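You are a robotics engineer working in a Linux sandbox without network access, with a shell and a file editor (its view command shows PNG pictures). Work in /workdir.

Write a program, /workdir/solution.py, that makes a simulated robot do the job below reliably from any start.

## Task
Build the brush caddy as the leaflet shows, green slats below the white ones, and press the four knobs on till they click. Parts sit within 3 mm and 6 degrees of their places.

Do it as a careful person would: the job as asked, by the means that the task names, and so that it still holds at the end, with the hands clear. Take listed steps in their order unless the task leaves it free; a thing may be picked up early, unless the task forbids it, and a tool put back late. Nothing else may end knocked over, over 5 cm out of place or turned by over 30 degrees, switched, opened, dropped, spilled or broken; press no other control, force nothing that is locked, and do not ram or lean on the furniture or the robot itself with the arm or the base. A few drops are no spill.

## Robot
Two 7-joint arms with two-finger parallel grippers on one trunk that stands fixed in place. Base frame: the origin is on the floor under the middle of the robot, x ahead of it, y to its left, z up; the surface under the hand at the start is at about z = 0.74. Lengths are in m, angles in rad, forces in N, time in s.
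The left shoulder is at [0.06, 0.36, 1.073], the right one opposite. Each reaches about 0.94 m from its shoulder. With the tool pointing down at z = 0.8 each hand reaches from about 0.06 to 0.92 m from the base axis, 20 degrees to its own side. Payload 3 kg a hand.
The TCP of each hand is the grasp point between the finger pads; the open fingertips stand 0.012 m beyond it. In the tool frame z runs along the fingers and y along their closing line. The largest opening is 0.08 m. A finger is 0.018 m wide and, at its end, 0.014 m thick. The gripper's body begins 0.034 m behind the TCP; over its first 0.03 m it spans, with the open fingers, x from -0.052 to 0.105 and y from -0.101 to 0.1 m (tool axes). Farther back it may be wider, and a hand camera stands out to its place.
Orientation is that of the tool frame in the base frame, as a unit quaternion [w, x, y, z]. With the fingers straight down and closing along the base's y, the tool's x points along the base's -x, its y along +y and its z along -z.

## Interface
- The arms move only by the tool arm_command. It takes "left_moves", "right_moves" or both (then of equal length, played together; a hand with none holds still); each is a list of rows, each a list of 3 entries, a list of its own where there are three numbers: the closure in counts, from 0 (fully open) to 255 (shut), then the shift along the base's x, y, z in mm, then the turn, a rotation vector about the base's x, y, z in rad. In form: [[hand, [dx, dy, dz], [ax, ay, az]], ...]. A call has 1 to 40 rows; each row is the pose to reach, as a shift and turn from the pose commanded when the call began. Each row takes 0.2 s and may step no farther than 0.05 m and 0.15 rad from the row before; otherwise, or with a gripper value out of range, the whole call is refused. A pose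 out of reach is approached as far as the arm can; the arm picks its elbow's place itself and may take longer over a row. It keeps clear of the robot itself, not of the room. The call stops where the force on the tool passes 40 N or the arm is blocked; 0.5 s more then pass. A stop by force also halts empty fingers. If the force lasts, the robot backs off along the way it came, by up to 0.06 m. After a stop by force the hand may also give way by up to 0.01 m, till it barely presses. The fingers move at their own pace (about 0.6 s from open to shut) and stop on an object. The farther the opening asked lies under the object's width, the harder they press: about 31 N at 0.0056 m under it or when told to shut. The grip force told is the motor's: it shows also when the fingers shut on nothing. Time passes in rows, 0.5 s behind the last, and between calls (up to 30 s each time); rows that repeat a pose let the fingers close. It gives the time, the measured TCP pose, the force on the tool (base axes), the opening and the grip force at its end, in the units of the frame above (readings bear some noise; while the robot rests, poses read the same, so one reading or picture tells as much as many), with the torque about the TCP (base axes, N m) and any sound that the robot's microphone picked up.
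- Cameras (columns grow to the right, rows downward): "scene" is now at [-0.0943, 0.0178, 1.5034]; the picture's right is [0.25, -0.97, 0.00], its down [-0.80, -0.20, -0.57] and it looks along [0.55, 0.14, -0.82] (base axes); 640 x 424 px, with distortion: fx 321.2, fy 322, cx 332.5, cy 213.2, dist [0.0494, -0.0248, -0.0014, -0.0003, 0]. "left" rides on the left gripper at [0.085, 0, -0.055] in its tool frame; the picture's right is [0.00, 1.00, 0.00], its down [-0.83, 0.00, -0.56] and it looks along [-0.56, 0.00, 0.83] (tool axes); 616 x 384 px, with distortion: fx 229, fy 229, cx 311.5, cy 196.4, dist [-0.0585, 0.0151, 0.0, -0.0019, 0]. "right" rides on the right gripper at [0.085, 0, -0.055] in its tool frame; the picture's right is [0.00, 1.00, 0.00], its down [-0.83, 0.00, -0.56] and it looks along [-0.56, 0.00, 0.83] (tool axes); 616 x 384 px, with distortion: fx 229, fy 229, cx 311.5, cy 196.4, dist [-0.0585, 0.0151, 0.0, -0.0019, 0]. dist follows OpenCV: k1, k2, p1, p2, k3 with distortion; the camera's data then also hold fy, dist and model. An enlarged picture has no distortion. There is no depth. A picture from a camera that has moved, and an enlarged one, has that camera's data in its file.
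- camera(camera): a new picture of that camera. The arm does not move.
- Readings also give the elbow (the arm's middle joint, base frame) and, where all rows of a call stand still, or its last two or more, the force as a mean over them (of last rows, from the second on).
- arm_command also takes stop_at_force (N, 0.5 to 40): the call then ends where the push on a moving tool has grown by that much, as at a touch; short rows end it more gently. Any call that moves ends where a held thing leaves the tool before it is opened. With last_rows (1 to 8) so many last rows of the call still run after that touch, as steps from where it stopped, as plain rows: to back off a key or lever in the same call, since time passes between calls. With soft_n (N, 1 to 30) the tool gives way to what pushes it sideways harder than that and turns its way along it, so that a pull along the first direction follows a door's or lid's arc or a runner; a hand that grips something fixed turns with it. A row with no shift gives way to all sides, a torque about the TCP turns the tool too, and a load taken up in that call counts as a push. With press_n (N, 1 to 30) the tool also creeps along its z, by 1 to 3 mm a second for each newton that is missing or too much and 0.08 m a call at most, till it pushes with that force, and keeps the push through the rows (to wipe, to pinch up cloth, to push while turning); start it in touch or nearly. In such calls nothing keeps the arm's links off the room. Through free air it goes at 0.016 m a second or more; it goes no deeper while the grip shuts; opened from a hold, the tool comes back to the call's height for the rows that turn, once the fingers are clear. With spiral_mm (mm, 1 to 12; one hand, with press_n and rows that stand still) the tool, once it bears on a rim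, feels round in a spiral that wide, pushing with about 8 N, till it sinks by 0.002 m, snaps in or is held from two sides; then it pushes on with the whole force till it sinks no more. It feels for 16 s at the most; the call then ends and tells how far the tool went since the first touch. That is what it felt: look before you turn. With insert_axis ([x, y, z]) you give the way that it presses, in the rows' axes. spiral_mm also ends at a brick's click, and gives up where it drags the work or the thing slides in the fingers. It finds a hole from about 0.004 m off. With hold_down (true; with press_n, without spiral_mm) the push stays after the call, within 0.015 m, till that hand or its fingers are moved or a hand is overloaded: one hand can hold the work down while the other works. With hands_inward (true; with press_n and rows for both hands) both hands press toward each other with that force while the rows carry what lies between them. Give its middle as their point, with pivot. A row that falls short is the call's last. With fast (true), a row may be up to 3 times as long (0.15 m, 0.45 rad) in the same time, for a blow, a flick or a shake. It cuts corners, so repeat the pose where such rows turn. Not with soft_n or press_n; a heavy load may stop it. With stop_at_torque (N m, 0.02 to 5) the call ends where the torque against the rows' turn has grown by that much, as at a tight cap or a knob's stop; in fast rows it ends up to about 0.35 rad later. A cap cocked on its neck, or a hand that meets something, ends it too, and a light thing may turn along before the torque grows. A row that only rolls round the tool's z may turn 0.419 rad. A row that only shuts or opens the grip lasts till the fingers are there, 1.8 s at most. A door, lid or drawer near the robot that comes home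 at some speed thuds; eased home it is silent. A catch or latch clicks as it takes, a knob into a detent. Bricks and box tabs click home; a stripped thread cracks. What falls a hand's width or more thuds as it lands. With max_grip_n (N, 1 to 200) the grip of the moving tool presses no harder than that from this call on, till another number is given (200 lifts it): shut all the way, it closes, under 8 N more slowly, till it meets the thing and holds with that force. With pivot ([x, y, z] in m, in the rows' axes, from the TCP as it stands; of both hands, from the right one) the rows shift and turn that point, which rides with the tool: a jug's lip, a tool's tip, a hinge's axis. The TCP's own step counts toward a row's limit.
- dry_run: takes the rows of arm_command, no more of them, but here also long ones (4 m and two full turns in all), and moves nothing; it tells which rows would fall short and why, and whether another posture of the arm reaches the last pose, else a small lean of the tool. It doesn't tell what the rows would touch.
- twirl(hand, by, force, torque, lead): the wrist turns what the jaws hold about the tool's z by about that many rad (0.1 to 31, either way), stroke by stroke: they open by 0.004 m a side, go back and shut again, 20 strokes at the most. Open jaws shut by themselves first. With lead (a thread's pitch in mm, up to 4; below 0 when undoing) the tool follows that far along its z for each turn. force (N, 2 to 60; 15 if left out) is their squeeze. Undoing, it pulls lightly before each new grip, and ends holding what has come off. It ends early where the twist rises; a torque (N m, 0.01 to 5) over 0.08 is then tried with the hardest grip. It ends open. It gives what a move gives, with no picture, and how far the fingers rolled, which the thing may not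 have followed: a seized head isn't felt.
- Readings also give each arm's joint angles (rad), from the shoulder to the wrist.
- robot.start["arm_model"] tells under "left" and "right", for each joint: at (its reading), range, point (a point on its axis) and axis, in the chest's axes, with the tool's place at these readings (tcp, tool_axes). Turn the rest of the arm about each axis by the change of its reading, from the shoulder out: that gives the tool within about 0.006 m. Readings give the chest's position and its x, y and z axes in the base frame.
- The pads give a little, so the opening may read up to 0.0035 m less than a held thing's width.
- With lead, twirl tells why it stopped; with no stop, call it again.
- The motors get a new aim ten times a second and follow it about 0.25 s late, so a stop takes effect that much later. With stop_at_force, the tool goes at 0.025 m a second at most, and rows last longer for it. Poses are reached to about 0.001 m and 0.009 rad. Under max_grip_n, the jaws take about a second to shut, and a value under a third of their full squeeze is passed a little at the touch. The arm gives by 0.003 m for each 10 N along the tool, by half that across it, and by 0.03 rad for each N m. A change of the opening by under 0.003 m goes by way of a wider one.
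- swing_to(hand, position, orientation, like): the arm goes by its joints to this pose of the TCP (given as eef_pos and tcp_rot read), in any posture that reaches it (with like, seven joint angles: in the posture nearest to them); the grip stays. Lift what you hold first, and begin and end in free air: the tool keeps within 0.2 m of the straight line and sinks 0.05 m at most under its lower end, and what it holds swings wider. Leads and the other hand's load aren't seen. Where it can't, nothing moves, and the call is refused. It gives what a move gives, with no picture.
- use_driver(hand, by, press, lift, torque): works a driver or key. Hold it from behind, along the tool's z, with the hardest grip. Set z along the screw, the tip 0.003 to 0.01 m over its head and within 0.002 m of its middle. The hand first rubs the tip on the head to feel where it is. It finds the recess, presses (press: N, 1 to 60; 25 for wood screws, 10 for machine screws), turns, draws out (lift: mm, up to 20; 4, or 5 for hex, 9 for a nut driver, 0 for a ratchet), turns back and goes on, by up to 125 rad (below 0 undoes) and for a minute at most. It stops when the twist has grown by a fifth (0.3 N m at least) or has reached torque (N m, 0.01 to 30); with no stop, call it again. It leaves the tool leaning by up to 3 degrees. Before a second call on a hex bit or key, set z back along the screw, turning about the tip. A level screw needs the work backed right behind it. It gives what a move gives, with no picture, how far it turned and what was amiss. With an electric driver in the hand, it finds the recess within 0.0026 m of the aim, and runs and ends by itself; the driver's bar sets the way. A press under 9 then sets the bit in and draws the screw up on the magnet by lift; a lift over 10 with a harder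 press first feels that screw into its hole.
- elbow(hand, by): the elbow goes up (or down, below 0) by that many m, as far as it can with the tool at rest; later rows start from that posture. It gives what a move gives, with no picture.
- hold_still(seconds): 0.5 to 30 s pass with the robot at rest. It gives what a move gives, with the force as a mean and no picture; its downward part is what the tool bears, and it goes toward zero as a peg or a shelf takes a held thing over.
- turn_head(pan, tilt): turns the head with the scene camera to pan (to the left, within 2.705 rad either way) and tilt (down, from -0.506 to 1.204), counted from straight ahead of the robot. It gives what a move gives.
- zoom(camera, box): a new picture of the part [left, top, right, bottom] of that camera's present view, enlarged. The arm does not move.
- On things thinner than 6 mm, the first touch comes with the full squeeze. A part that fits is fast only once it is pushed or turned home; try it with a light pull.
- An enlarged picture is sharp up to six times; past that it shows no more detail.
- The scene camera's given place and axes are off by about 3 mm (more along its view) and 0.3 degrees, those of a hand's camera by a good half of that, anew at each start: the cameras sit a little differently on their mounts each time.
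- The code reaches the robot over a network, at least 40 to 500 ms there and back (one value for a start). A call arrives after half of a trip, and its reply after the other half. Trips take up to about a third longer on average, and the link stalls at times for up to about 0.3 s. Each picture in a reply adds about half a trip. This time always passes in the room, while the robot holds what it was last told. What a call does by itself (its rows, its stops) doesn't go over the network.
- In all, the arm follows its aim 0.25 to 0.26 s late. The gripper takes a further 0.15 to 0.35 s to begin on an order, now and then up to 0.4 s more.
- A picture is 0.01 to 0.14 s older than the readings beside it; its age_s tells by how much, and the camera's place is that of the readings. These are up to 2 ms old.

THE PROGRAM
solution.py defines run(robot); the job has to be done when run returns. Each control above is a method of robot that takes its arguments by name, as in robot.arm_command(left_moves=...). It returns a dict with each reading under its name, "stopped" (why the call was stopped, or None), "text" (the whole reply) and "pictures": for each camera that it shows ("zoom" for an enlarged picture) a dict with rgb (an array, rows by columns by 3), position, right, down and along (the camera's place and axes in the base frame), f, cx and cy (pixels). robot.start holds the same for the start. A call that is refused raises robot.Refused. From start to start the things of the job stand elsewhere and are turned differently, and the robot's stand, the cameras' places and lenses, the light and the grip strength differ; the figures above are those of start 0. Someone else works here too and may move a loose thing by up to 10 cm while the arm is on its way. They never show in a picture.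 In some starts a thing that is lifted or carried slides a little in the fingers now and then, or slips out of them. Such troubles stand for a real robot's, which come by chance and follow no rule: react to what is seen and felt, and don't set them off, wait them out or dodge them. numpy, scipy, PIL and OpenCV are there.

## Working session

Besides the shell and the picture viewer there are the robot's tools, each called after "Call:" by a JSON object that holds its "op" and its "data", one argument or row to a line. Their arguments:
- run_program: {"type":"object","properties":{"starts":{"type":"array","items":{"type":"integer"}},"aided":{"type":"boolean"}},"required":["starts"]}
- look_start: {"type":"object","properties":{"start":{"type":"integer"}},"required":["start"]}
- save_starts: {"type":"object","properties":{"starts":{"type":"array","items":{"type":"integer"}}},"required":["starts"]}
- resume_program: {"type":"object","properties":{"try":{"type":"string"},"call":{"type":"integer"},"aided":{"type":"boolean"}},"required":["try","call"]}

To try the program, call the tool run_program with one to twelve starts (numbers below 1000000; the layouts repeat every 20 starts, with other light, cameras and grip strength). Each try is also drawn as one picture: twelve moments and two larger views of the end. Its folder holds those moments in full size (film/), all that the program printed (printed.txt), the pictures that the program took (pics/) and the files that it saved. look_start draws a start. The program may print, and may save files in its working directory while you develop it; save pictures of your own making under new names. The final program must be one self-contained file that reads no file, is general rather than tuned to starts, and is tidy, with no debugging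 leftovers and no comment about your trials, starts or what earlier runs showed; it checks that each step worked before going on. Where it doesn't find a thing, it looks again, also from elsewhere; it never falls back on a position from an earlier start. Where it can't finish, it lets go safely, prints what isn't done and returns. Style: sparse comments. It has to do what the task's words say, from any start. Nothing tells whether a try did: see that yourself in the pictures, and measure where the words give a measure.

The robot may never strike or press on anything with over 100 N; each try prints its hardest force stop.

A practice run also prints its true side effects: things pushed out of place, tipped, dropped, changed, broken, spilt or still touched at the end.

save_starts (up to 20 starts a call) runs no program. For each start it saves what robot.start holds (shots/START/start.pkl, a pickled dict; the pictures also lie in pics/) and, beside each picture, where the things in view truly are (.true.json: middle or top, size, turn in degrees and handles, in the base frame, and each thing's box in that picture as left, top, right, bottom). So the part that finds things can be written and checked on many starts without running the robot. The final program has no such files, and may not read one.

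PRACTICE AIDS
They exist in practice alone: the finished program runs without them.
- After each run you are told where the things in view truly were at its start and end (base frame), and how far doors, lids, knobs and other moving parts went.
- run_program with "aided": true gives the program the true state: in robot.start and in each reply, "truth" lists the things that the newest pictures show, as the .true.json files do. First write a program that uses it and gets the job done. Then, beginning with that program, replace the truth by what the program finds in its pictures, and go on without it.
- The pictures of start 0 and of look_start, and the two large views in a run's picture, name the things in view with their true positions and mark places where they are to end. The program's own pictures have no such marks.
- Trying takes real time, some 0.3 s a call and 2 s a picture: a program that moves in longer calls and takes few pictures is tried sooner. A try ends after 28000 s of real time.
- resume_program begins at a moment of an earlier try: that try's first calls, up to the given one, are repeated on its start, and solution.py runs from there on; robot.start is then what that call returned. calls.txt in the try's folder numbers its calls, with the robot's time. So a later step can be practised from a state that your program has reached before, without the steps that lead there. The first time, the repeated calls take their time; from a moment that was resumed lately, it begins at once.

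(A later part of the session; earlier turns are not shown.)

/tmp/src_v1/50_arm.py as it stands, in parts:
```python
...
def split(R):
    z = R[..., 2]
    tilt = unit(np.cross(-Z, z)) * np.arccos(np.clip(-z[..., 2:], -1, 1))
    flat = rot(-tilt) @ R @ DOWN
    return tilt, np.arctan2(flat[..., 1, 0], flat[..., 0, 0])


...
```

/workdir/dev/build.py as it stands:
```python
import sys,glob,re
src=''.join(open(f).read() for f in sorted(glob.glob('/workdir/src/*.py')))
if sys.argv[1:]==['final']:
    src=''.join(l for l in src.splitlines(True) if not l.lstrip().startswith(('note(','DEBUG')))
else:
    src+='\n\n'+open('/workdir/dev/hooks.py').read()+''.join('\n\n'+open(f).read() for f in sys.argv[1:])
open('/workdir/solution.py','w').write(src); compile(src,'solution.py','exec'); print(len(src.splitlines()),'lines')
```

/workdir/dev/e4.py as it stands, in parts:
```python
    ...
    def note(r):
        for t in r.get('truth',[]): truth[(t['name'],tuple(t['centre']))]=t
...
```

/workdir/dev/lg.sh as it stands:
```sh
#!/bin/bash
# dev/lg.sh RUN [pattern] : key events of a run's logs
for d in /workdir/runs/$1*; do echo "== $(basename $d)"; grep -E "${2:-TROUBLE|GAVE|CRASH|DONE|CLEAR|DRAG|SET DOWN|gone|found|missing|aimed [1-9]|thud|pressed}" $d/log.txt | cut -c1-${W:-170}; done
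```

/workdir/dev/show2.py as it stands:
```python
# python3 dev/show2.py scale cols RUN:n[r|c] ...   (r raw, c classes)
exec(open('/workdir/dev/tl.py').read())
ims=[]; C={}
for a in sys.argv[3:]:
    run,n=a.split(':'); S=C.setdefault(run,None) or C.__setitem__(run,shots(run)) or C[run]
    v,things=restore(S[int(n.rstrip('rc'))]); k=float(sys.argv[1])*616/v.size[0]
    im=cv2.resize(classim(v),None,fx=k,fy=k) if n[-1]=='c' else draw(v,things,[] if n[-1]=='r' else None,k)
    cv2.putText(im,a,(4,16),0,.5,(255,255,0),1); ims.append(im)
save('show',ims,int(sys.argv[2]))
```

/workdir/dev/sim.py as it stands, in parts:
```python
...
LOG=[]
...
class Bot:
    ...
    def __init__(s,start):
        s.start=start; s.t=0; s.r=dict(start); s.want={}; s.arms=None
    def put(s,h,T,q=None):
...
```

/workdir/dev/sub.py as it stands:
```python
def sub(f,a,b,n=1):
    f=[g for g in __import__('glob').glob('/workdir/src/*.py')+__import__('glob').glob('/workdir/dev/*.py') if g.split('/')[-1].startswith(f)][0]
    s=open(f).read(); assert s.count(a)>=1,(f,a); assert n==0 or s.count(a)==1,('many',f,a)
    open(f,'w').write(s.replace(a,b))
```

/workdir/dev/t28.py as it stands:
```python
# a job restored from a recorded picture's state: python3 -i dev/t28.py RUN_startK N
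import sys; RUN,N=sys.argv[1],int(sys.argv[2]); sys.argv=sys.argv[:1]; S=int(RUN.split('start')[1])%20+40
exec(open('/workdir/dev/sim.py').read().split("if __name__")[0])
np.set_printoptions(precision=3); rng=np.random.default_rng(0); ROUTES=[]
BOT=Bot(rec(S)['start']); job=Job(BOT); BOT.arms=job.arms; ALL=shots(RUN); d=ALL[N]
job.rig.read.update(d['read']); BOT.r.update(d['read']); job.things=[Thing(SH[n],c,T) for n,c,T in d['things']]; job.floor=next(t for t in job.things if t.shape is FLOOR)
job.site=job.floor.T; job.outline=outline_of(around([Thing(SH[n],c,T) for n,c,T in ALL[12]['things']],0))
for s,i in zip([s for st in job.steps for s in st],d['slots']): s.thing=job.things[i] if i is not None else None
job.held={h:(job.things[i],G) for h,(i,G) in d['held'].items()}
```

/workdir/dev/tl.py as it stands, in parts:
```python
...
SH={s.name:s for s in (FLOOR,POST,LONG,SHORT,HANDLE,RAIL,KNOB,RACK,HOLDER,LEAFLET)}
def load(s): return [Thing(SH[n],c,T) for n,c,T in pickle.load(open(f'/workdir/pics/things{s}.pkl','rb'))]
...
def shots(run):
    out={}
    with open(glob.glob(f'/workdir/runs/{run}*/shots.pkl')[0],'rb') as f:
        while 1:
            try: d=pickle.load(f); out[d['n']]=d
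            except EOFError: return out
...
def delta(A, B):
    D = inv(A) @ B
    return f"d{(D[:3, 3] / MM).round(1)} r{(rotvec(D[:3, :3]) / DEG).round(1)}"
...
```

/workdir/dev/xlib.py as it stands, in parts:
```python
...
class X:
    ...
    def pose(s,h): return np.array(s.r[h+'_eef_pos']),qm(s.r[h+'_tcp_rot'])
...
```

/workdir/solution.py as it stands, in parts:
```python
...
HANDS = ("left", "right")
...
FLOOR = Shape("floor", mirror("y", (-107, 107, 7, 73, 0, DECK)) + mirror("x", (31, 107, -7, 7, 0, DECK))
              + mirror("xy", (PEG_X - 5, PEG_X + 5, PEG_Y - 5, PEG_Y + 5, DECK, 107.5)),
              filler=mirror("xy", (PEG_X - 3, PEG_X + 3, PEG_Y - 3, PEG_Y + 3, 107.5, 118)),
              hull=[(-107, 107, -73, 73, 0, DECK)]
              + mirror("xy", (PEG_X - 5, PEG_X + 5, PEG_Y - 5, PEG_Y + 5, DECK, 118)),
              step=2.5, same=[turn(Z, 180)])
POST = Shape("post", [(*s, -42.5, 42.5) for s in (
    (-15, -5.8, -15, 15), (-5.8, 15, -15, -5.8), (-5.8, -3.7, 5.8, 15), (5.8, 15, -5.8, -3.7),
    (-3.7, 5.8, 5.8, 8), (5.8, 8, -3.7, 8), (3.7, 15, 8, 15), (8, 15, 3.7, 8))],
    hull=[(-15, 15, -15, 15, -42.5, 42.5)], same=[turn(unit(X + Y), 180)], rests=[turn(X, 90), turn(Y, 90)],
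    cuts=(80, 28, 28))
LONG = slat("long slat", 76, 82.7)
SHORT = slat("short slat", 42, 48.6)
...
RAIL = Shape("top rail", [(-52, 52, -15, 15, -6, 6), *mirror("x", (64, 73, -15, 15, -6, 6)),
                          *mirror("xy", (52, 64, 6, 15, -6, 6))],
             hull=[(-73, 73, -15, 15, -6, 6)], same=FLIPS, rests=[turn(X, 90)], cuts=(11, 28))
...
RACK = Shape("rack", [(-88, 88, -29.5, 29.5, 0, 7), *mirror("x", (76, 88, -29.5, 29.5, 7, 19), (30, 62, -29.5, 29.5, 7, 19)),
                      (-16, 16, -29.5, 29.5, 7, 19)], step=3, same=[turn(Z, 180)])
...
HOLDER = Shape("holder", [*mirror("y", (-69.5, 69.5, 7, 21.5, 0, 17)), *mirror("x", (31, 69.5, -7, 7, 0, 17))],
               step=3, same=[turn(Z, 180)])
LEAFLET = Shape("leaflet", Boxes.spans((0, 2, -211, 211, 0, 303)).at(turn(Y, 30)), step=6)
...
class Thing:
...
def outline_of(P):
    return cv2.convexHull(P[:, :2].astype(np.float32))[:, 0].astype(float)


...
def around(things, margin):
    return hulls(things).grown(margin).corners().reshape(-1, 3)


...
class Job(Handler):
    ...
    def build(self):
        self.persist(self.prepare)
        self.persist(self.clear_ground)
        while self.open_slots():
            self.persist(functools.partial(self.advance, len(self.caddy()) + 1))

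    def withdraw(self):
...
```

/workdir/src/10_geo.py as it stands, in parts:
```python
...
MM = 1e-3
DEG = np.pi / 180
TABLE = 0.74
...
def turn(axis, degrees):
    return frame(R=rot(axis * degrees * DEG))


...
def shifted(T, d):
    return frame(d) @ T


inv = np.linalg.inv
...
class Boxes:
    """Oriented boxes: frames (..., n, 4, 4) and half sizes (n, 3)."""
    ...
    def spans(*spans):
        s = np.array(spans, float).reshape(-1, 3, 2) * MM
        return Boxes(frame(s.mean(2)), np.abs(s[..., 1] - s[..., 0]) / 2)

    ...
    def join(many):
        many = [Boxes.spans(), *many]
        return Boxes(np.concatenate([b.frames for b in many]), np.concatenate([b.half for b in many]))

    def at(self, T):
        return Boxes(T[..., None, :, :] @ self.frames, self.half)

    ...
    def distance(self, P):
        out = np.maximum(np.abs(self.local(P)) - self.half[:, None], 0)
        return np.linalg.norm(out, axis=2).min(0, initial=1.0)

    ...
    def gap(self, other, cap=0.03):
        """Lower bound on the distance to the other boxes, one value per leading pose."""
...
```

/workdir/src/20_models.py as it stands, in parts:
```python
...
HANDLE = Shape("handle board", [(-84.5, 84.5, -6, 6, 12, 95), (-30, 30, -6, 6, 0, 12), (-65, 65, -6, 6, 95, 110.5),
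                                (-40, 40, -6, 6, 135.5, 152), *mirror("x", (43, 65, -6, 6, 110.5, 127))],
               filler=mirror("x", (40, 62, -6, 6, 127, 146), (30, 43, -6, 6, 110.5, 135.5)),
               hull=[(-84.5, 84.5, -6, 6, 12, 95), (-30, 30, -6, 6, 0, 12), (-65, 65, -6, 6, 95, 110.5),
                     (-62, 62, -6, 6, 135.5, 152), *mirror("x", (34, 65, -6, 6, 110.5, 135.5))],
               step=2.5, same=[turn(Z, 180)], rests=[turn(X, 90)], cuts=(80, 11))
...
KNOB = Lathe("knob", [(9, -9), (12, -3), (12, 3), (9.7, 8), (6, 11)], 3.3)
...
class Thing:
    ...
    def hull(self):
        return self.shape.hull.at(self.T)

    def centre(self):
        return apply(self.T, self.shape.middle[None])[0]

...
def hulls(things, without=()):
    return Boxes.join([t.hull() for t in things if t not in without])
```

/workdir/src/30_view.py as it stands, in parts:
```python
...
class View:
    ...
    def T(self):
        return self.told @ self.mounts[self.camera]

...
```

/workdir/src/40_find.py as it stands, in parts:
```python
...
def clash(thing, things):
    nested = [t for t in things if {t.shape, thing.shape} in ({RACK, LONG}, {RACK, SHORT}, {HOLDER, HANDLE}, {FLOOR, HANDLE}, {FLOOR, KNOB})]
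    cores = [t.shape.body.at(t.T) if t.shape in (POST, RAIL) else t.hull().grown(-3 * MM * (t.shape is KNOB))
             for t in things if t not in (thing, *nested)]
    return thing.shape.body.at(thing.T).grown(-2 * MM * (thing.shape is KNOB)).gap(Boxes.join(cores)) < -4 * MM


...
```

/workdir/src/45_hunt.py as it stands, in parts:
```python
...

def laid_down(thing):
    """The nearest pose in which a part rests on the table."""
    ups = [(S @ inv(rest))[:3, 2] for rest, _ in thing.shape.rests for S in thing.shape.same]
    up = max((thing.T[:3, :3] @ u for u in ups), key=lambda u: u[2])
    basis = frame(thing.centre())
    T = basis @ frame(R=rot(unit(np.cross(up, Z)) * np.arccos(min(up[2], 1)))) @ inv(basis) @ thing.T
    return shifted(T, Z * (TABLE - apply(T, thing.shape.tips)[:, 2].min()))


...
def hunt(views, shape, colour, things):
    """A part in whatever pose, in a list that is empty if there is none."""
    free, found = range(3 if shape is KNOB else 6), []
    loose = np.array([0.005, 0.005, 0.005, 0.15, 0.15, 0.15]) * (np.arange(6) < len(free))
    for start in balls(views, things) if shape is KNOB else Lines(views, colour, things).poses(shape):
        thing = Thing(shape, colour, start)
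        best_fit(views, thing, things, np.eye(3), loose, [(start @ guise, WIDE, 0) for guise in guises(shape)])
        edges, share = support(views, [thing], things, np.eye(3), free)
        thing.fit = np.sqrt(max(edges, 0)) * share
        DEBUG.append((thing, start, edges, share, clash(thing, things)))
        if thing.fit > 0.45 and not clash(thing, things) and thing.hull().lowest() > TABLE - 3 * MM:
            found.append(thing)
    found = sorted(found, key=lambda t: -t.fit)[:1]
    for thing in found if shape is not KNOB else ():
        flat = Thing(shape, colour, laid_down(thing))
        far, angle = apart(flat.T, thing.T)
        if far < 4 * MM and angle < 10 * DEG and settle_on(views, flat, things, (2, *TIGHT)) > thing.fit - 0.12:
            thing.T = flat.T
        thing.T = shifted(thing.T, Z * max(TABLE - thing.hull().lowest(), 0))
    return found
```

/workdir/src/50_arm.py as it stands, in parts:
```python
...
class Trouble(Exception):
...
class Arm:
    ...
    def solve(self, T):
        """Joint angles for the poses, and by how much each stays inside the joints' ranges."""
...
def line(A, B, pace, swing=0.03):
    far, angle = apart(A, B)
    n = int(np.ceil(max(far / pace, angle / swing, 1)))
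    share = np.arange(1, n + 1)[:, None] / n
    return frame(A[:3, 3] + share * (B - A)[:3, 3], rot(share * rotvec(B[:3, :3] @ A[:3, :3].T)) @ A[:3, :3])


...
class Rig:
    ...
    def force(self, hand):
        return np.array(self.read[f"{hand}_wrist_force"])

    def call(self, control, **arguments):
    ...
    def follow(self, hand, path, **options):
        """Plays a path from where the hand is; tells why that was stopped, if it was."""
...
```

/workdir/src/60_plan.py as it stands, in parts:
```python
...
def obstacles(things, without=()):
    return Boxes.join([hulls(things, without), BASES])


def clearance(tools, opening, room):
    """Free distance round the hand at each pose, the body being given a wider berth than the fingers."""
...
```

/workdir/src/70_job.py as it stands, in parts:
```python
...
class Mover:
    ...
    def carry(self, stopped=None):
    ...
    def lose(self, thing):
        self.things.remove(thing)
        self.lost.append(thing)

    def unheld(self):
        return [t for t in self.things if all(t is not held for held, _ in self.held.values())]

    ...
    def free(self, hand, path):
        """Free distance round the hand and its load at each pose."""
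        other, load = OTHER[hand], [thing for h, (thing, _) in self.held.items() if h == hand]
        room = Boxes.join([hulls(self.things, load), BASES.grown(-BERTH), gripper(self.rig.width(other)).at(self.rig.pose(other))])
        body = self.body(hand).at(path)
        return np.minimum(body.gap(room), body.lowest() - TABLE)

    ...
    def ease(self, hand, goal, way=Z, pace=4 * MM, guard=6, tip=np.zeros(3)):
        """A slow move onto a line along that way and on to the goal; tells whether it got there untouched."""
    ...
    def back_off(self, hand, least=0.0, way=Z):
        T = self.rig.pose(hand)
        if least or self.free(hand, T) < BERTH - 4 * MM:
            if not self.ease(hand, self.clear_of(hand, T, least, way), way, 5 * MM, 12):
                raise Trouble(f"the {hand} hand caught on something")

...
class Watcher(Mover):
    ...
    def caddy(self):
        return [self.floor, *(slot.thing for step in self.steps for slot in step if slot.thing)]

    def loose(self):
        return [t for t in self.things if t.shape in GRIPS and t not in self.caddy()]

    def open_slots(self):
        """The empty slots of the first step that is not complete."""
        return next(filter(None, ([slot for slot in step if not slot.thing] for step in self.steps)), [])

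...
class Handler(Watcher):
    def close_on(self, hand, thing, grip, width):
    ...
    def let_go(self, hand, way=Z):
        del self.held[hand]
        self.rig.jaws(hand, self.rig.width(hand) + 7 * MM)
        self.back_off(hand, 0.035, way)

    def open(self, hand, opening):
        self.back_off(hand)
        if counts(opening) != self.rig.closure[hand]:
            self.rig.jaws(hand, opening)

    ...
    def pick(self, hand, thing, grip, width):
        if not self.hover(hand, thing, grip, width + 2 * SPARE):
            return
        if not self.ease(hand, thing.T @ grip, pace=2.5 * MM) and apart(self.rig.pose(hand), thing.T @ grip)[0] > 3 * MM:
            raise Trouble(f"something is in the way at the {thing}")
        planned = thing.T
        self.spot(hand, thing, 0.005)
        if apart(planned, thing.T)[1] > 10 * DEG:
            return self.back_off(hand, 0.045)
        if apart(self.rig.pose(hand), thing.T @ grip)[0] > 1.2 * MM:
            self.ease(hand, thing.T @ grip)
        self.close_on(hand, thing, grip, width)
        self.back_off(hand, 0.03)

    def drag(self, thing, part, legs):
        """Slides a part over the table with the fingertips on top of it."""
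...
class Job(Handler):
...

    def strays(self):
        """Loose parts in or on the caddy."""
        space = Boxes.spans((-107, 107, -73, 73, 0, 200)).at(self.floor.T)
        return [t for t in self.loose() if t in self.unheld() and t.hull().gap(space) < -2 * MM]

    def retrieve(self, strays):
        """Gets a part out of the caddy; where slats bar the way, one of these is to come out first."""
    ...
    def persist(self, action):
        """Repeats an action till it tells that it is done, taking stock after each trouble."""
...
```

```bash
cd /workdir; export OMP_NUM_THREADS=1; python3 - <<'E'
exec(open('/workdir/dev/sub.py').read())
sub('70','''        self.close_on(hand, thing, grip, width)
        self.back_off(hand, 0.03)

''','''        inside = thing in self.strays()
        self.close_on(hand, thing, grip, width)
        if inside:
            self.extract(hand)
        self.back_off(hand, 0.03)

    def extract(self, hand):
        """Lifts a part out of the caddy; if that comes along, the part is wedged and is twisted free."""
        start, thing = self.rig.pose(hand), self.held[hand][0]
        length = thing.T[:3, 0]
        tilt, steeper = np.arcsin(min(abs(length[2]), 1)) / DEG, np.copysign(1, length[2] * np.cross(start[:3, 1], length)[2])
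        for twist in (0, 10 if tilt > 12 else -tilt, -10 if tilt > 12 else -5):
            raised = shifted(start @ turn(Y, steeper * twist), 0.018 * Z)
            self.carry(self.rig.follow(hand, line(start, raised, 2 * MM), soft_n=30, stop_at_force=10))
            self.carry(self.rig.call("hold_still", seconds=3))
            note("  weighed", tilt, twist, self.rig.force(hand))
            if -self.rig.force(hand)[2] < 1.2 + 1.4 * (thing.shape is HANDLE):
                return
            self.carry(self.rig.follow(hand, line(self.rig.pose(hand), start, 2 * MM), soft_n=30, stop_at_force=15))
        self.let_go(hand)
        raise Trouble(f"the {thing} is wedged in the caddy")

''')
sub('70','''    def strays(self):
        """Loose parts in or on the caddy."""
        space = Boxes.spans((-107, 107, -73, 73, 0, 200)).at(self.floor.T)
        return [t for t in self.loose() if t in self.unheld() and t.hull().gap(space) < -2 * MM]

''','')
sub('70','''    def open_slots(self):''','''    def strays(self):
        """Loose parts in or on the caddy."""
        space = Boxes.spans((-107, 107, -73, 73, 0, 200)).at(self.floor.T)
        return [t for t in self.loose() if t in self.unheld() and t.hull().gap(space) < (-14 if t.shape is KNOB else -2) * MM]

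    def open_slots(self):''')
sub('45','''def laid_down(thing):''','''def floats(thing, things):
    below = thing.centre() - 12 * MM * Z
    return thing.shape is KNOB and min(below[2] - TABLE, hulls(things).distance(below[None])[0]) > 6 * MM


def laid_down(thing):''')
sub('45','''if thing.fit > 0.45 and not clash(thing, things) and thing''','''if thing.fit > 0.45 and not clash(thing, things) and not floats(thing, things) and thing''')
E
cat > /tmp/t.py <<'E'
import sys; sys.argv=['x','022_start126','209']
exec(open('/workdir/dev/t28.py').read())
k=[t for t in job.loose()]; print([(str(t),t.centre()) for t in k], [str(t) for t in job.strays()])
job.rig.closure=dict(d['closure'])
try:
    job.persist(functools.partial(job.advance,len(job.caddy())+1))
except Trouble as e: print('gave up',e)
print('\n'.join(l for l in LOG if 'swing' not in l and ' caddy d' not in l and 'held' not in l)[:2500])
E
python3 /tmp/t.py; cat dev/tl.py
```

```text
[('knob', array([ 0.603, -0.106,  0.752]))] []
import glob,pickle,sys,time
for f in sorted(glob.glob('/workdir/src/[1-6]*.py')): exec(compile(open(f).read(),f,'exec'))
np.set_printoptions(precision=2,suppress=True,linewidth=200)
def qpose(rd,h):
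    q=rd[h+'_tcp_rot']; return frame(rd[h+'_eef_pos'],Rotation.from_quat(q[1:]+q[:1]).as_matrix())
def loadviews(D):
    mounts={c:np.eye(4) for c in ('left','right','scene')}; out=[]
    for v in D['views']:
        h=v['hand']; rd=v['read']; o=OTHER[h]
        scr=Boxes.join([Boxes.join([WRIST,fingers(rd[h+'_grip_width']).grown(1.5*MM)]).at(qpose(rd,h)) , gripper(rd[o+'_grip_width']).at(qpose(rd,o))])
        V=View(v['pic'],h,mounts,scr); V.tag=v['tag']; out.append(V)
    return out,mounts
def truththings(tr):
    out=[]
    for t in tr:
        n=t['name']; c=np.array(t['centre']); R=turn(Z,t['yaw'])
        sh={'caddy floor':FLOOR,'grooved post':POST,'long slat':LONG,'short slat':SHORT,'handle board':HANDLE,'top rail':RAIL}[n]
        if sh is RAIL: R=R@turn(Z,90)
        if t['tilt']>45: R=R@turn(X,90)
        T=shifted(R,c-R[:3,:3]@sh.middle)
        out.append(Thing(sh,'wood' if sh in(FLOOR,POST,HANDLE) else 'green',T))
    return out
def draw(view,things,which=None,scale=1,crop=None):
    im=cv2.resize(np.clip(view.image,0,255).astype(np.uint8),None,fx=scale,fy=scale,interpolation=cv2.INTER_CUBIC)
    for t in (which or things):
        P,D,out,ol=view.edges(t,hulls(things,[t]))
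        for (u,v),o in zip(view.project(P)[0],ol):
            cv2.circle(im,(int(((u+.5)*scale-.5)*16),int(((v+.5)*scale-.5)*16)),12,(255,0,0) if o else (0,200,255),-1,cv2.LINE_AA,4)
    return im
def save(name,ims,cols=2):
    h=max(i.shape[0] for i in ims); w=max(i.shape[1] for i in ims)
    W=np.zeros((h*((len(ims)+cols-1)//cols),w*cols,3),np.uint8)
    for k,i in enumerate(ims): W[k//cols*h:k//cols*h+i.shape[0],k%cols*w:k%cols*w+i.shape[1]]=i
    cv2.imwrite('/workdir/pics/'+name+'.png',W[:,:,::-1])
def classim(v):
    c=v.colours; return (np.clip(c['green'][...,None]*[0,255,0]+c['wood'][...,None]*[255,120,0]+c['white'][...,None]*[255,255,255],0,255)).astype(np.uint8)
def dims(pairs,ncoef=None):
    # least-squares offset of each model face (folded by sign) from edge misses. pairs: (view, thing, things)
    rows=[];keys={}
    for v,t,th in pairs:
        m=v.match(t,hulls(th,[t]),1.0*MM)
        if not m: continue
        L=apply(inv(t.T),m['P']); g=m['pull']@t.T[:3,:3]; E=t.shape.edges
        idx=np.linalg.norm(L[:,None]-E[None,:,0],axis=2).argmin(1)
        for i,j in enumerate(idx):
            if m['clear'][i]<.15 or not m['outline'][i]: continue
            r={}
            for n in E[j,2:]:
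                k=int(abs(n).argmax()); c=E[j,0,k]*1000
                fold=t.shape is POST or (k==2 and t.shape in (FLOOR,HANDLE,RACK,HOLDER,LEAFLET))
                key=('xyz'[k],round(c if fold else abs(c),1)); r[keys.setdefault(key,len(keys))]=g[i,k]*(1 if fold else np.sign(c))
            rows.append((r,m['miss'][i]*1000))
    A=np.zeros((len(rows),len(keys)));b=np.array([r[1] for r in rows])
    for i,(r,_) in enumerate(rows):
        for k,x in r.items(): A[i,k]=x
    w=np.ones(len(b))
    for it in range(10):
        x=np.linalg.solve(A.T*w@A+.5*np.eye(len(keys)),A.T@(w*b)); w=1/(1+((b-A@x)/.25)**2)
    return ' '.join(f'{k[0]}{k[1]}:{x[i]:+.2f}({(A[:,i]**2).sum():.0f})' for k,i in sorted(keys.items()))
def rec(s): return pickle.load(open([f for f in sorted(glob.glob(f'/workdir/runs/0*_start{s}/data.pkl')) if '011_' not in f][-1],'rb'))
SH={s.name:s for s in (FLOOR,POST,LONG,SHORT,HANDLE,RAIL,KNOB,RACK,HOLDER,LEAFLET)}
def load(s): return [Thing(SH[n],c,T) for n,c,T in pickle.load(open(f'/workdir/pics/things{s}.pkl','rb'))]
def armsof(s):
    class R: start=rec(s)['start']
    return Rig(R).arms
def topmap(things,label,S=330):
    im=np.full((int(.85*S),int(1.3*S),3),60,np.uint8)
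    px=lambda P:np.column_stack([(0.65-P[:,1])*S,(1.0-P[:,0])*S]).astype(np.int32)
    col=dict(green=(60,200,90),white=(240,240,240),wood=(200,140,70),card=(120,120,200))
    for t in sorted(things,key=lambda t:t.shape not in (LEAFLET,RACK,HOLDER,FLOOR)):
        for b in t.hull().corners():
            c=col[t.colour]
            if t.shape in(RACK,HOLDER): c=(110,60,40)
            cv2.fillConvexPoly(im,cv2.convexHull(px(b)),c)
    cv2.putText(im,label,(4,16),0,.55,(255,255,0),1); im[:,-1]=0; im[-1]=0
    return im
def shots(run):
    out={}
    with open(glob.glob(f'/workdir/runs/{run}*/shots.pkl')[0],'rb') as f:
        while 1:
            try: d=pickle.load(f); out[d['n']]=d
            except EOFError: return out
def restore(d):
    h=d['hand']; o=OTHER[h]; rd=d['read']; p=dict(d['pic']); p['rgb']=cv2.imdecode(p['rgb'],1)
    v=View(p,h,d['mounts'],None); tool=v.told@inv(CAMERA)
    v.screen=Boxes.join([Boxes.join([WRIST,fingers(rd[h+'_grip_width']).grown(1.5*MM)]).at(tool),gripper(rd[o+'_grip_width']).at(qpose(rd,o)@d['bias'][o])])
    things=[Thing(SH[n],c,T) for n,c,T in d['things']]; v.tool=tool
    for hh,(i,G) in d['held'].items(): things[i].T=(tool if hh==h else qpose(rd,hh)@d['bias'][hh])@G
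    return v,things
def delta(A, B):
    D = inv(A) @ B
    return f"d{(D[:3, 3] / MM).round(1)} r{(rotvec(D[:3, :3]) / DEG).round(1)}"
def draw(view,things,which=None,scale=1):
    im=cv2.resize(np.clip(view.image,0,255).astype(np.uint8),None,fx=scale,fy=scale,interpolation=cv2.INTER_CUBIC)
    for t in (things if which is None else which):
        P,D,out,ol=view.edges(t,Boxes.join([x.shape.body.at(x.T) if x.shape is not LEAFLET else x.hull() for x in things if x is not t]))
        for (u,v),o in zip(view.project(P)[0],ol):
            cv2.circle(im,(int(((u+.5)*scale-.5)*16),int(((v+.5)*scale-.5)*16)),14,(255,0,0) if o else (0,200,255),-1,cv2.LINE_AA,4)
    return im
def replies(run):
    out=[]
    for blk in open(glob.glob(f'/workdir/runs/{run}*/replies.txt')[0]).read().split('\n#'):
        L=blk.split('\n'); d={'head':L[0]}
        for l in L[1:]:
            if ': ' in l:
                k,v=l.split(': ',1)
                try: d[k]=eval(v)
                except Exception: d[k]=v
        out.append(d)
    return outTraceback (most recent call last):
  File "/tmp/t.py", line 6, in <module>
    job.persist(functools.partial(job.advance,len(job.caddy())+1))
    ~~~~~~~~~~~^^^^^^^^^^^^^^^^^^^^^^^^^^^^^^^^^^^^^^^^^^^^^^^^^^^
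  File "70_job", line 858, in persist
  File "70_job", line 846, in recover
  File "70_job", line 172, in park
  File "70_job", line 135, in travel
  File "70_job", line 168, in back_off
  File "70_job", line 161, in ease
  File "/workdir/src/50_arm.py", line 160, in follow
    stopped, start = self.call("arm_command", **{f"{hand}_moves": rows}, **options), some[-1]
                     ~~~~~~~~~^^^^^^^^^^^^^^^^^^^^^^^^^^^^^^^^^^^^^^^^^^^^^^^^^^^^^
  File "/workdir/src/50_arm.py", line 144, in call
    reply = getattr(self.robot, control)(**arguments)
  File "<string>", line 27, in arm_command
KeyError: 'left'
```

```bash
cd /workdir; export OMP_NUM_THREADS=1; sed -i 's/s.want={};/s.want=dict(left=0.012,right=0.012);/' dev/sim.py; python3 /tmp/t.py; grep -n "" runs/022_start123/calls.txt | sed -n '255,258p'
```

```text
[('knob', array([ 0.603, -0.106,  0.752]))] []
    0.0 SHIFT knob [ 0.603 -0.106  0.752] 1000000.00
    0.0 SHOVE knob left [0.011 0.028 0.   ]
   20.8 PLAN knob [ 0.603 -0.106  0.752] 24.89 ['r20', 'l525']
   30.2   spot knob 0.90 0.90 d[0. 0. 0.] r[ 0. -0.  0.]
   30.2     beside rack d[-0.  0.  0.] r[-0. -0.  0.]
   37.0   spot knob 0.90 0.90 d[0. 0. 0.] r[ 0. -0.  0.]
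   38.0   closed 23.50 [-0.8  0.2  0.1] d[-0. -0.  0.] r[ 0.  0. -0.]
   41.0  ON (np.float64(13.0), ['r0', 'l544'], array([-92., -58., 118.]))
   41.0   meeting [0.417] [0.42 0.   0.95]
   60.6   closed 23.50 [ 0.2 -0.1  0. ] d[-0. -0. -0.] r[0. 0. 0.]
   68.3  ON (np.float64(1.3), ['l0'], array([-92., -58., 118.]))
   82.0   aimed 0 d[ 0.  0. -0.] r[-0.  0.  0.]
   85.2   down -2.00 of 0.00 [ 0.2 -0.1  0. ] [ 0.04 -0.01 -0.02] 
   87.8   pressed -2.00 [ 0.2 -0.1  0. ] snap
255:255 473.5 s hold_still
256:256 473.7 s zoom
257:257 480.1 s swing_to
258:258 481.4 s arm_command
```

Call:
{"op": "save_starts", "data": {
  "starts": [123,126]
}}

```text
shots/123: start.pkl, pics/000_scene.true.json, pics/000_right.true.json, pics/000_left.true.json
shots/126: start.pkl, pics/000_scene.true.json, pics/000_right.true.json, pics/000_left.true.json
```

```bash
cd /workdir; export OMP_NUM_THREADS=1; cat > dev/resume.py <<'E'
# python3 dev/resume.py RUN_startK N [goal]: builds solution.py to go on from picture N of that try; prints the call to resume at
import sys,base64,os
RUN,N=sys.argv[1],int(sys.argv[2]); GOAL=int(sys.argv[3]) if sys.argv[3:] else 1
exec(open('/workdir/dev/tl.py').read())
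A=shots(RUN); d=dict(A[N]); d.pop('pic'); st=pickle.load(open(f"/workdir/shots/{RUN.split('start')[1]}/start.pkl",'rb'))
st={k:v for k,v in st.items() if k not in('truth',)}
st['pictures']={h:{**{k:v for k,v in st['pictures'][h].items() if k!='rgb'},'rgb':st['pictures'][h]['rgb'].shape} for h in HANDS}
blob=base64.b64encode(pickle.dumps((d,st,A[12]['things']))).decode()
open('/tmp/x_resume.py','w').write(f'''
import base64
def run(robot):
    d, st, first = pickle.loads(base64.b64decode("{blob}"))
    for p in st["pictures"].values(): p["rgb"] = np.zeros(p["rgb"], np.uint8)
    class R:
        start, Refused = st, robot.Refused
        def __getattr__(s, k): return getattr(robot, k)
    job = Job(R()); SH = {{s.name: s for s in (FLOOR, POST, LONG, SHORT, HANDLE, RAIL, KNOB, RACK, HOLDER, LEAFLET)}}
    job.rig.read.update(d["read"]); job.rig.mounts.update(d["mounts"]); job.rig.bias.update(d["bias"]); job.rig.closure.update(d["closure"]); job.rig.settled = False
    job.things = [Thing(SH[n], c, T) for n, c, T in d["things"]]; job.floor = next(t for t in job.things if t.shape is FLOOR)
    job.site = job.floor.T; job.outline = outline_of(around([Thing(SH[n], c, T) for n, c, T in first], 0))
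    for s, i in zip([s for step in job.steps for s in step], d["slots"]): s.thing = job.things[i] if i is not None else None
    job.held = {{h: (job.things[i], G) for h, (i, G) in d["held"].items()}}
    try:
        for _ in range({GOAL}):
            if job.open_slots(): job.persist(functools.partial(job.advance, len(job.caddy()) + 1))
        note("DONE")
    except Exception: note("CRASH", traceback.format_exc())
    job.withdraw()
''')
os.system('python3 /workdir/dev/build.py /tmp/x_resume.py'); print('resume at',d['calls'])
E
sleep 5; python3 dev/resume.py 022_start123 66
```

```text
2474 lines
resume at 262
```

Call:
{"op": "resume_program", "data": {
  "try": "022_start123",
  "call": 262
}}

```text
start 123: the program ran to its end; ended at 561 s after 43 calls; force stops 0; side effects: none; picture: runs/024_start123/film.png
truly, at the start (base frame, m): caddy floor middle [0.462, 0.116, 0.799], turned -88.0 degrees; grooved post middle [0.587, 0.022, 0.782], turned -65.0 degrees; grooved post middle [0.544, -0.236, 0.782], turned -162.0 degrees; grooved post middle [0.295, -0.29, 0.782], turned -93.0 degrees; grooved post middle [0.471, -0.222, 0.782], turned 117.0 degrees; long slat middle [0.385, 0.39, 0.765], turned -87.0 degrees; long slat middle [0.477, 0.395, 0.765], turned -87.0 degrees; long slat middle [0.657, 0.167, 0.746], turned 127.0 degrees; long slat middle [0.431, 0.392, 0.765], turned -87.0 degrees; short slat middle [0.397, -0.216, 0.746], turned 107.0 degrees; short slat middle [0.325, -0.062, 0.746], turned 92.0 degrees; short slat middle [0.66, 0.002, 0.746], turned 104.0 degrees; short slat middle [0.658, -0.137, 0.746], turned -105.0 degrees; handle board middle [0.612, 0.359, 0.821], turned -118.0 degrees; top rail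 middle [0.327, 0.356, 0.746], turned 5.0 degrees; top rail middle [0.322, 0.157, 0.746], turned 180.0 degrees
truly, at the end (base frame, m): caddy floor middle [0.449, 0.125, 0.799], turned -92.0 degrees; grooved post middle [0.503, 0.03, 0.794], turned 88.0 degrees; grooved post middle [0.511, 0.214, 0.794], turned 178.0 degrees; grooved post middle [0.394, 0.219, 0.794], turned -92.0 degrees; grooved post middle [0.388, 0.035, 0.794], turned -2.0 degrees; long slat middle [0.385, 0.39, 0.765], turned -87.0 degrees; long slat middle [0.391, 0.127, 0.773], turned 88.0 degrees; long slat middle [0.657, 0.167, 0.746], turned 127.0 degrees; long slat middle [0.431, 0.392, 0.765], turned -87.0 degrees; short slat middle [0.397, -0.216, 0.746], turned 107.0 degrees; short slat middle [0.325, -0.062, 0.746], turned 92.0 degrees; short slat middle [0.66, 0.002, 0.746], turned 104.0 degrees; short slat middle [0.658, -0.137, 0.746], turned -105.0 degrees; handle board middle [0.612, 0.359, 0.821], turned -118.0 degrees; top rail middle [0.327, 0.356, 0.746], turned 5.0 degrees; top rail middle [0.322, 0.157, 0.746], turned 180.0 degrees
```

```bash
cd /workdir; export OMP_NUM_THREADS=1; cut -c1-170 runs/024_start123/log.txt | grep -v swing; python3 dev/resume.py 022_start126 209
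```

```text
  487.0 c0 p0 SHIFT green long slat [0.4  0.11 0.8 ] 0.09
  481.8 c2 p1   spot green long slat 0.50 0.95 d[-3.8  9.6 -1.3] r[-0.7 -0.   1.9]
  481.8 c2 p1 SHIFT green long slat [0.39 0.11 0.8 ] 0.00
  485.4 c5 p2   spot green long slat 0.46 0.79 d[-1.7  1.9 -0.6] r[ 1.5  0.1 -3.9]
  485.4 c5 p2 TROUBLE the green long slat is not where it was 
  527.1 c32 p10   caddy d[-3.4 -4.2  0. ] r[ 0.  -0.   1.4] 0.20 0.77
  527.1 c32 p10   caddy d[ 0.4 -1.7  0. ] r[-0.  -0.   0.2] 0.70 0.85
  527.1 c32 p10   caddy d[  1.  -15.7   0. ] r[-0.  -0.   0.2] 0.70 0.85
  527.1 c32 p10   caddy d[1.4 9.1 0. ] r[-0.  -0.   1.3] 0.07 0.55
  551.9 c42 p13   found [array([0.39, 0.11, 0.8 ])] green long slat [0.39 0.13 0.77] [ 0.01 -0.01 -1.  ] 0.78;
  551.9 c42 p13   missing []
  551.9 c42 p13   adopted green long slat
  551.9 c42 p13 DONE
2474 lines
resume at 909
```

```bash
cd /workdir; export OMP_NUM_THREADS=1; grep -l SHOVE runs/*/log.txt; cat > dev/x_wedge.py <<'E'
# practice only: leaves green slats tilted in their grooves, and stops after the green slats
_insert, _done = Handler.insert, set()
def _wedging(self, hand, slot, short):
    if slot.shape in (LONG, SHORT) and slot.shape not in _done and abs(self.rig.pose(hand)[2, 2]) > 0.9:
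        _done.add(slot.shape)
        thing, G = self.held[hand]; home = self.floor.T @ slot.T
        tilt, half = (26, 82.7) if slot.shape is LONG else (47, 48.6)
        ok = []
        for s in (-1, 1):
            low = shifted(home @ turn(Y, s * tilt), (half * np.sin(tilt * DEG) + 21 * np.cos(tilt * DEG) - 19) * MM * Z)
            ok.append((clearance(low @ inv(G), 0.03, obstacles(self.things, [thing])) - (self.arms[hand].solve((low @ inv(G))[None])[1][0] < 0.1), low))
        room, low = max(ok, key=lambda o: o[0])
        note("WEDGE", thing, room)
        if room > 0.002:
            self.ease(hand, shifted(self.rig.pose(hand), 0.05 * Z))
            self.ease(hand, shifted(low, 0.135 * Z) @ inv(G))
            self.ease(hand, low @ inv(G), pace=2 * MM, guard=3)
            note("  left at", delta(low, thing.T))
            self.let_go(hand); self.lose(thing)
            raise Trouble("left tilted")
    return _insert(self, hand, slot, short)
Handler.insert = _wedging
_steps = leaflet_steps
def leaflet_steps(): return _steps()[:2]
E
python3 dev/build.py dev/x_wedge.py
```

```text
2478 lines
```

Call:
{"op": "run_program", "data": {
  "starts": [123,127,128]
}}

```text
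start 123: the program ran to its end; ended at 597 s after 300 calls; force stops 0; side effects: none; picture: runs/025_start123/film.png
truly, at the start (base frame, m): caddy floor middle [0.462, 0.116, 0.799], turned -88.0 degrees; grooved post middle [0.587, 0.022, 0.782], turned -65.0 degrees; grooved post middle [0.544, -0.236, 0.782], turned -162.0 degrees; grooved post middle [0.295, -0.29, 0.782], turned -93.0 degrees; grooved post middle [0.471, -0.222, 0.782], turned 117.0 degrees; long slat middle [0.385, 0.39, 0.765], turned -87.0 degrees; long slat middle [0.477, 0.395, 0.765], turned -87.0 degrees; long slat middle [0.657, 0.167, 0.746], turned 127.0 degrees; long slat middle [0.431, 0.392, 0.765], turned -87.0 degrees; short slat middle [0.397, -0.216, 0.746], turned 107.0 degrees; short slat middle [0.325, -0.062, 0.746], turned 92.0 degrees; short slat middle [0.66, 0.002, 0.746], turned 104.0 degrees; short slat middle [0.658, -0.137, 0.746], turned -105.0 degrees; handle board middle [0.612, 0.359, 0.821], turned -118.0 degrees; top rail middle [0.327, 0.356, 0.746], turned 5.0 degrees; top rail middle [0.322, 0.157, 0.746], turned 180.0 degrees
truly, at the end (base frame, m): caddy floor middle [0.461, 0.115, 0.799], turned -88.0 degrees; grooved post middle [0.523, 0.025, 0.794], turned 91.0 degrees; grooved post middle [0.407, 0.021, 0.794], turned 2.0 degrees; grooved post middle [0.401, 0.205, 0.794], turned -88.0 degrees; grooved post middle [0.516, 0.21, 0.794], turned -178.0 degrees; long slat middle [0.519, 0.118, 0.773], turned 92.0 degrees; long slat middle [0.404, 0.113, 0.773], turned 92.0 degrees; long slat middle [0.657, 0.167, 0.746], turned 127.0 degrees; long slat middle [0.431, 0.392, 0.765], turned -87.0 degrees; short slat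 middle [0.465, 0.024, 0.773], turned -178.0 degrees; short slat middle [0.458, 0.207, 0.773], turned -178.0 degrees; short slat middle [0.66, 0.002, 0.746], turned 104.0 degrees; short slat middle [0.658, -0.137, 0.746], turned -105.0 degrees; handle board middle [0.612, 0.359, 0.821], turned -118.0 degrees; top rail middle [0.327, 0.356, 0.746], turned 5.0 degrees; top rail middle [0.322, 0.157, 0.746], turned 180.0 degrees

start 127: the program ran to its end; ended at 953 s after 495 calls; force stops 0; side effects: none; picture: runs/025_start127/film.png
truly, at the start (base frame, m): caddy floor middle [0.552, 0.156, 0.799], turned -9.0 degrees; grooved post middle [0.615, 0.028, 0.782], turned 176.0 degrees; grooved post middle [0.369, -0.286, 0.782], turned -36.0 degrees; grooved post middle [0.51, -0.269, 0.782], turned 108.0 degrees; grooved post middle [0.548, -0.332, 0.782], turned 63.0 degrees; long slat middle [0.361, 0.241, 0.746], turned 89.0 degrees; long slat middle [0.477, 0.386, 0.765], turned -104.0 degrees; long slat middle [0.522, 0.375, 0.765], turned -104.0 degrees; long slat middle [0.433, 0.397, 0.765], turned -104.0 degrees; short slat middle [0.622, -0.064, 0.746], turned 125.0 degrees; short slat middle [0.515, -0.001, 0.746], turned -127.0 degrees; short slat middle [0.631, -0.223, 0.746], turned -104.0 degrees; short slat middle [0.734, -0.305, 0.746], turned 100.0 degrees; handle board middle [0.601, 0.387, 0.821], turned -99.0 degrees; top rail middle [0.283, 0.276, 0.746], turned 12.0 degrees; top rail middle [0.323, 0.041, 0.746], turned -11.0 degrees
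truly, at the end (base frame, m): caddy floor middle [0.552, 0.154, 0.799], turned -8.0 degrees; grooved post middle [0.453, 0.109, 0.794], turned -8.0 degrees; grooved post middle [0.469, 0.224, 0.794], turned -98.0 degrees; grooved post middle [0.635, 0.083, 0.794], turned 82.0 degrees; grooved post middle [0.652, 0.198, 0.794], turned 172.0 degrees; long slat middle [0.544, 0.096, 0.773], turned -8.0 degrees; long slat middle [0.56, 0.21, 0.773], turned 172.0 degrees; long slat middle [0.4, 0.031, 0.761], turned -90.0 degrees; long slat middle [0.458, 0.445, 0.765], turned -100.0 degrees; short slat middle [0.643, 0.14, 0.773], turned -98.0 degrees; short slat middle [0.461, 0.166, 0.773], turned 82.0 degrees; short slat middle [0.631, -0.223, 0.746], turned -104.0 degrees; short slat middle [0.734, -0.305, 0.746], turned 100.0 degrees; handle board middle [0.601, 0.387, 0.821], turned -99.0 degrees; top rail middle [0.283, 0.276, 0.746], turned 12.0 degrees; top rail middle [0.323, 0.041, 0.746], turned -11.0 degrees

start 128: the program ran to its end; ended at 642 s after 315 calls; force stops 0; side effects: none; picture: runs/025_start128/film.png
truly, at the start (base frame, m): caddy floor middle [0.476, 0.102, 0.799], turned -84.0 degrees; grooved post middle [0.565, -0.299, 0.782], turned -126.0 degrees; grooved post middle [0.491, -0.401, 0.782], turned 64.0 degrees; grooved post middle [0.732, -0.131, 0.782], turned 69.0 degrees; grooved post middle [0.258, -0.268, 0.782], turned -1.0 degrees; long slat middle [0.286, 0.308, 0.746], turned 168.0 degrees; long slat middle [0.435, 0.357, 0.765], turned -92.0 degrees; long slat middle [0.481, 0.355, 0.765], turned -92.0 degrees; long slat middle [0.389, 0.358, 0.765], turned -92.0 degrees; short slat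 middle [0.457, -0.225, 0.746], turned 81.0 degrees; short slat middle [0.612, -0.127, 0.746], turned 166.0 degrees; short slat middle [0.267, -0.115, 0.746], turned 18.0 degrees; short slat middle [0.411, -0.382, 0.746], turned 81.0 degrees; handle board middle [0.554, 0.336, 0.821], turned -91.0 degrees; top rail middle [0.32, 0.172, 0.746], turned -153.0 degrees; top rail middle [0.275, 0.008, 0.746], turned 0.0 degrees
truly, at the end (base frame, m):
```

```bash
cd /workdir; W=165 dev/lg.sh 025 'WEDGE|left at|TROUBLE|GAVE|CRASH|DONE|SHIFT|SHOVE|UNDO|adopted|SET DOWN|  found|weighed|DRAG'
```

```text
== 025_start123
  354.6 c178 p43 WEDGE green long slat -0.01
  492.5 c245 p57 WEDGE green short slat -0.03
  590.1 c298 p68 DONE
== 025_start127
  108.3 c52 p16 SHIFT white long slat [0.52 0.37 0.77] 8.33
  128.0 c61 p18 SET DOWN white long slat [0.4  0.03 0.76]
  386.4 c194 p45 TROUBLE the green long slat slipped out of the left hand 
  439.6 c230 p56   found [array([0.48, 0.39, 0.88])] rack [0.46 0.39 0.75] [-0.  0.  1.] 0.74; green long slat [0.46 0.37 0.76] [-0.01  1.    0.03] 0.78;
  522.5 c267 p65 WEDGE green long slat -0.00
  620.0 c312 p75 WEDGE green short slat -0.02
  722.5 c368 p87 DRAG green long slat [0.46 0.37 0.76] (7.779999999999999, [('left', array([0.48, 0.46]))])
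  780.5 c399 p92 TROUBLE something is in the way at the green long slat 
  838.2 c436 p103   found [array([0.44, 0.4 , 0.77])] rack [0.47 0.43 0.75] [-0. -0.  1.] 0.79; white long slat [0.44 0.44 0.77] [-0.   -0.01  1.  ] 0.72;
  838.2 c436 p103 DRAG green long slat [0.48 0.45 0.76] (8.980176812430575, [('left', array([0.5 , 0.46]))])
  947.4 c493 p114 DONE
== 025_start128
  374.8 c184 p43 WEDGE green long slat -0.01
  536.1 c265 p61 WEDGE green short slat -0.02
  636.3 c313 p71 DONE
```

```bash
cd /workdir; export OMP_NUM_THREADS=1; awk '$1>715 && $1<905' runs/025_start127/log.txt | grep -v "swing\|caddy d\|held" | cut -c1-175; python3 dev/show2.py 1 2 025_start127:56 025_start127:88 025_start127:90 025_start127:92 025_start127:103 025_start127:106
```

```text
  717.0 c365 p86   seated d[-0.  -0.   9.9] r[-0.  0. -0.] 0.26
  722.5 c368 p87   register d[0.7 0.1 0.6] r[ 0.  -0.1  0.2]
  722.5 c368 p87   seated d[-0.5 -0.4 -0.2] r[-0.5  0.  -0.5] 0.80
  722.5 c368 p87 DRAG green long slat [0.46 0.37 0.76] (7.779999999999999, [('left', array([0.48, 0.46]))])
  736.5 c374 p88   spot green long slat 0.87 0.98 d[1.1 0.  0.4] r[ 0. -0. -0.]
  736.5 c374 p88     beside white long slat d[ 1.3 -0.5  0. ] r[-0.  -0.  -0.4]
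  736.5 c374 p88     beside rack d[-0.3  0.7 -0. ] r[-0.  -0.   0.1]
  739.5 c376 p88    > arm_command {'soft_n': 30, 'stop_at_force': 3} row 6 (left hand): the force on the tool changed by as much as w | None [[-0.3, -0.1, 2.1]]
  744.2 c377 p88   stroke 12 None [-0.3 -0.6  5.3] d[-0.4 -0.1  0.1] r[ 0.1 -0.   0. ]
  746.8 c380 p89   dragged 0.75 d[-9.9 -0.1  0.8] r[-0.   2.3  0.1]
  749.0 c382 p89    > arm_command {'soft_n': 30, 'stop_at_force': 3} row 6 (left hand): the force on the tool changed by as much as w | None [[-0.1, -0.5, 0.1]]
  753.0 c383 p89   stroke 8 None [ 1.7 -0.4  2.8] d[-0.8  0.2 -0.1] r[-0.1 -0.2 -0.1]
  755.5 c386 p90   dragged 0.82 d[-5.5 -0.  -0.4] r[-0.   1.6  0. ]
  757.3 c388 p90    > arm_command {'soft_n': 30, 'stop_at_force': 3} row 6 (left hand): the force on the tool changed by as much as w | None [[0.0, -1.2, -0.1]]
  760.1 c389 p90   stroke 2 None [-1.4 -0.9  6.2] d[-0.5 -0.2  0.1] r[-0.  -0.2 -0.2]
  762.7 c392 p91   dragged 0.79 d[ 0.1  0.  -0.2] r[-0.   0.4  0. ]
  765.1 c393 p91 PLAN green long slat [0.48 0.46 0.76] 11.13 ['l401', 'r18']
  772.8 c398 p92   spot green long slat 0.85 1.00 d[-1.4  0.  -0.7] r[-0.   0.3  0. ]
  772.8 c398 p92     beside white long slat d[0. 0. 0.] r[0. 0. 0.]
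  772.8 c398 p92     beside rack d[0. 0. 0.] r[0. 0. 0.]
  772.8 c399 p92    > arm_command {'soft_n': 30, 'stop_at_force': 6} row 34 (left hand): the force on the tool changed by as much as  | None [[-0.8, 0.0, 1.1]]
  780.5 c399 p92 TROUBLE something is in the way at the green long slat 
  819.2 c426 p100   doubtful white long slat [0.44 0.4  0.77] 0.37
  819.2 c426 p100   doubtful rack [0.46 0.39 0.75] 0.08
  838.2 c436 p103   found [array([0.44, 0.4 , 0.77])] rack [0.47 0.43 0.75] [-0. -0.  1.] 0.79; white long slat [0.44 0.44 0.77] [-0.   -0.01  1.  ] 0.72;
  838.2 c436 p103   missing []
  838.2 c436 p103 DRAG green long slat [0.48 0.45 0.76] (8.980176812430575, [('left', array([0.5 , 0.46]))])
  851.9 c440 p104   spot green long slat 0.79 0.98 d[1.9 0.  0.7] r[ 0.  -0.4 -0. ]
  851.9 c440 p104     beside white long slat d[ 0.6 -0.3 -0. ] r[-0. -0.  0.]
  851.9 c440 p104     beside rack d[-0.6  1.4  0. ] r[-0.   0.   0.2]
  855.4 c442 p104    > arm_command {'soft_n': 30, 'stop_at_force': 3} row 6 (left hand): the force on the tool changed by as much as w | None [[-0.5, -0.5, 1.0]]
  858.9 c443 p104   stroke 4 None [0.  0.5 3.1] d[-0.1 -0.4  0.1] r[-0.  0.  0.]
  861.5 c446 p105   dragged 0.81 d[-0.8  0.  -0.7] r[ 0.  -0.2 -0. ]
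  863.9 c447 p105 PLAN green long slat [0.5  0.46 0.76] 11.91 ['l412', 'r18']
  872.3 c452 p106   spot green long slat 0.88 1.00 d[-0.1  0.  -1.2] r[ 0. -0. -0.]
  872.3 c452 p106     beside white long slat d[0. 0. 0.] r[0. 0. 0.]
  872.3 c452 p106     beside rack d[-0. -0.  0.] r[-0.  0.  0.]
  878.1 c455 p107   spot green long slat 0.95 0.99 d[ 0.4  0.  -0. ] r[-0.   0.3  0. ]
  880.1 c456 p107   closed 34.30 [ 0.5 -0.7  0.9] d[-0.4  0.4  0.4] r[-0.   0.1 -0.2]
  882.7 c457 p107  ON (10.0, ['l0', 'r19'], array([ 0., 58., 33.]))
  882.7 c457 p107   meeting [0.06] [ 0.49 -0.    0.89]
```

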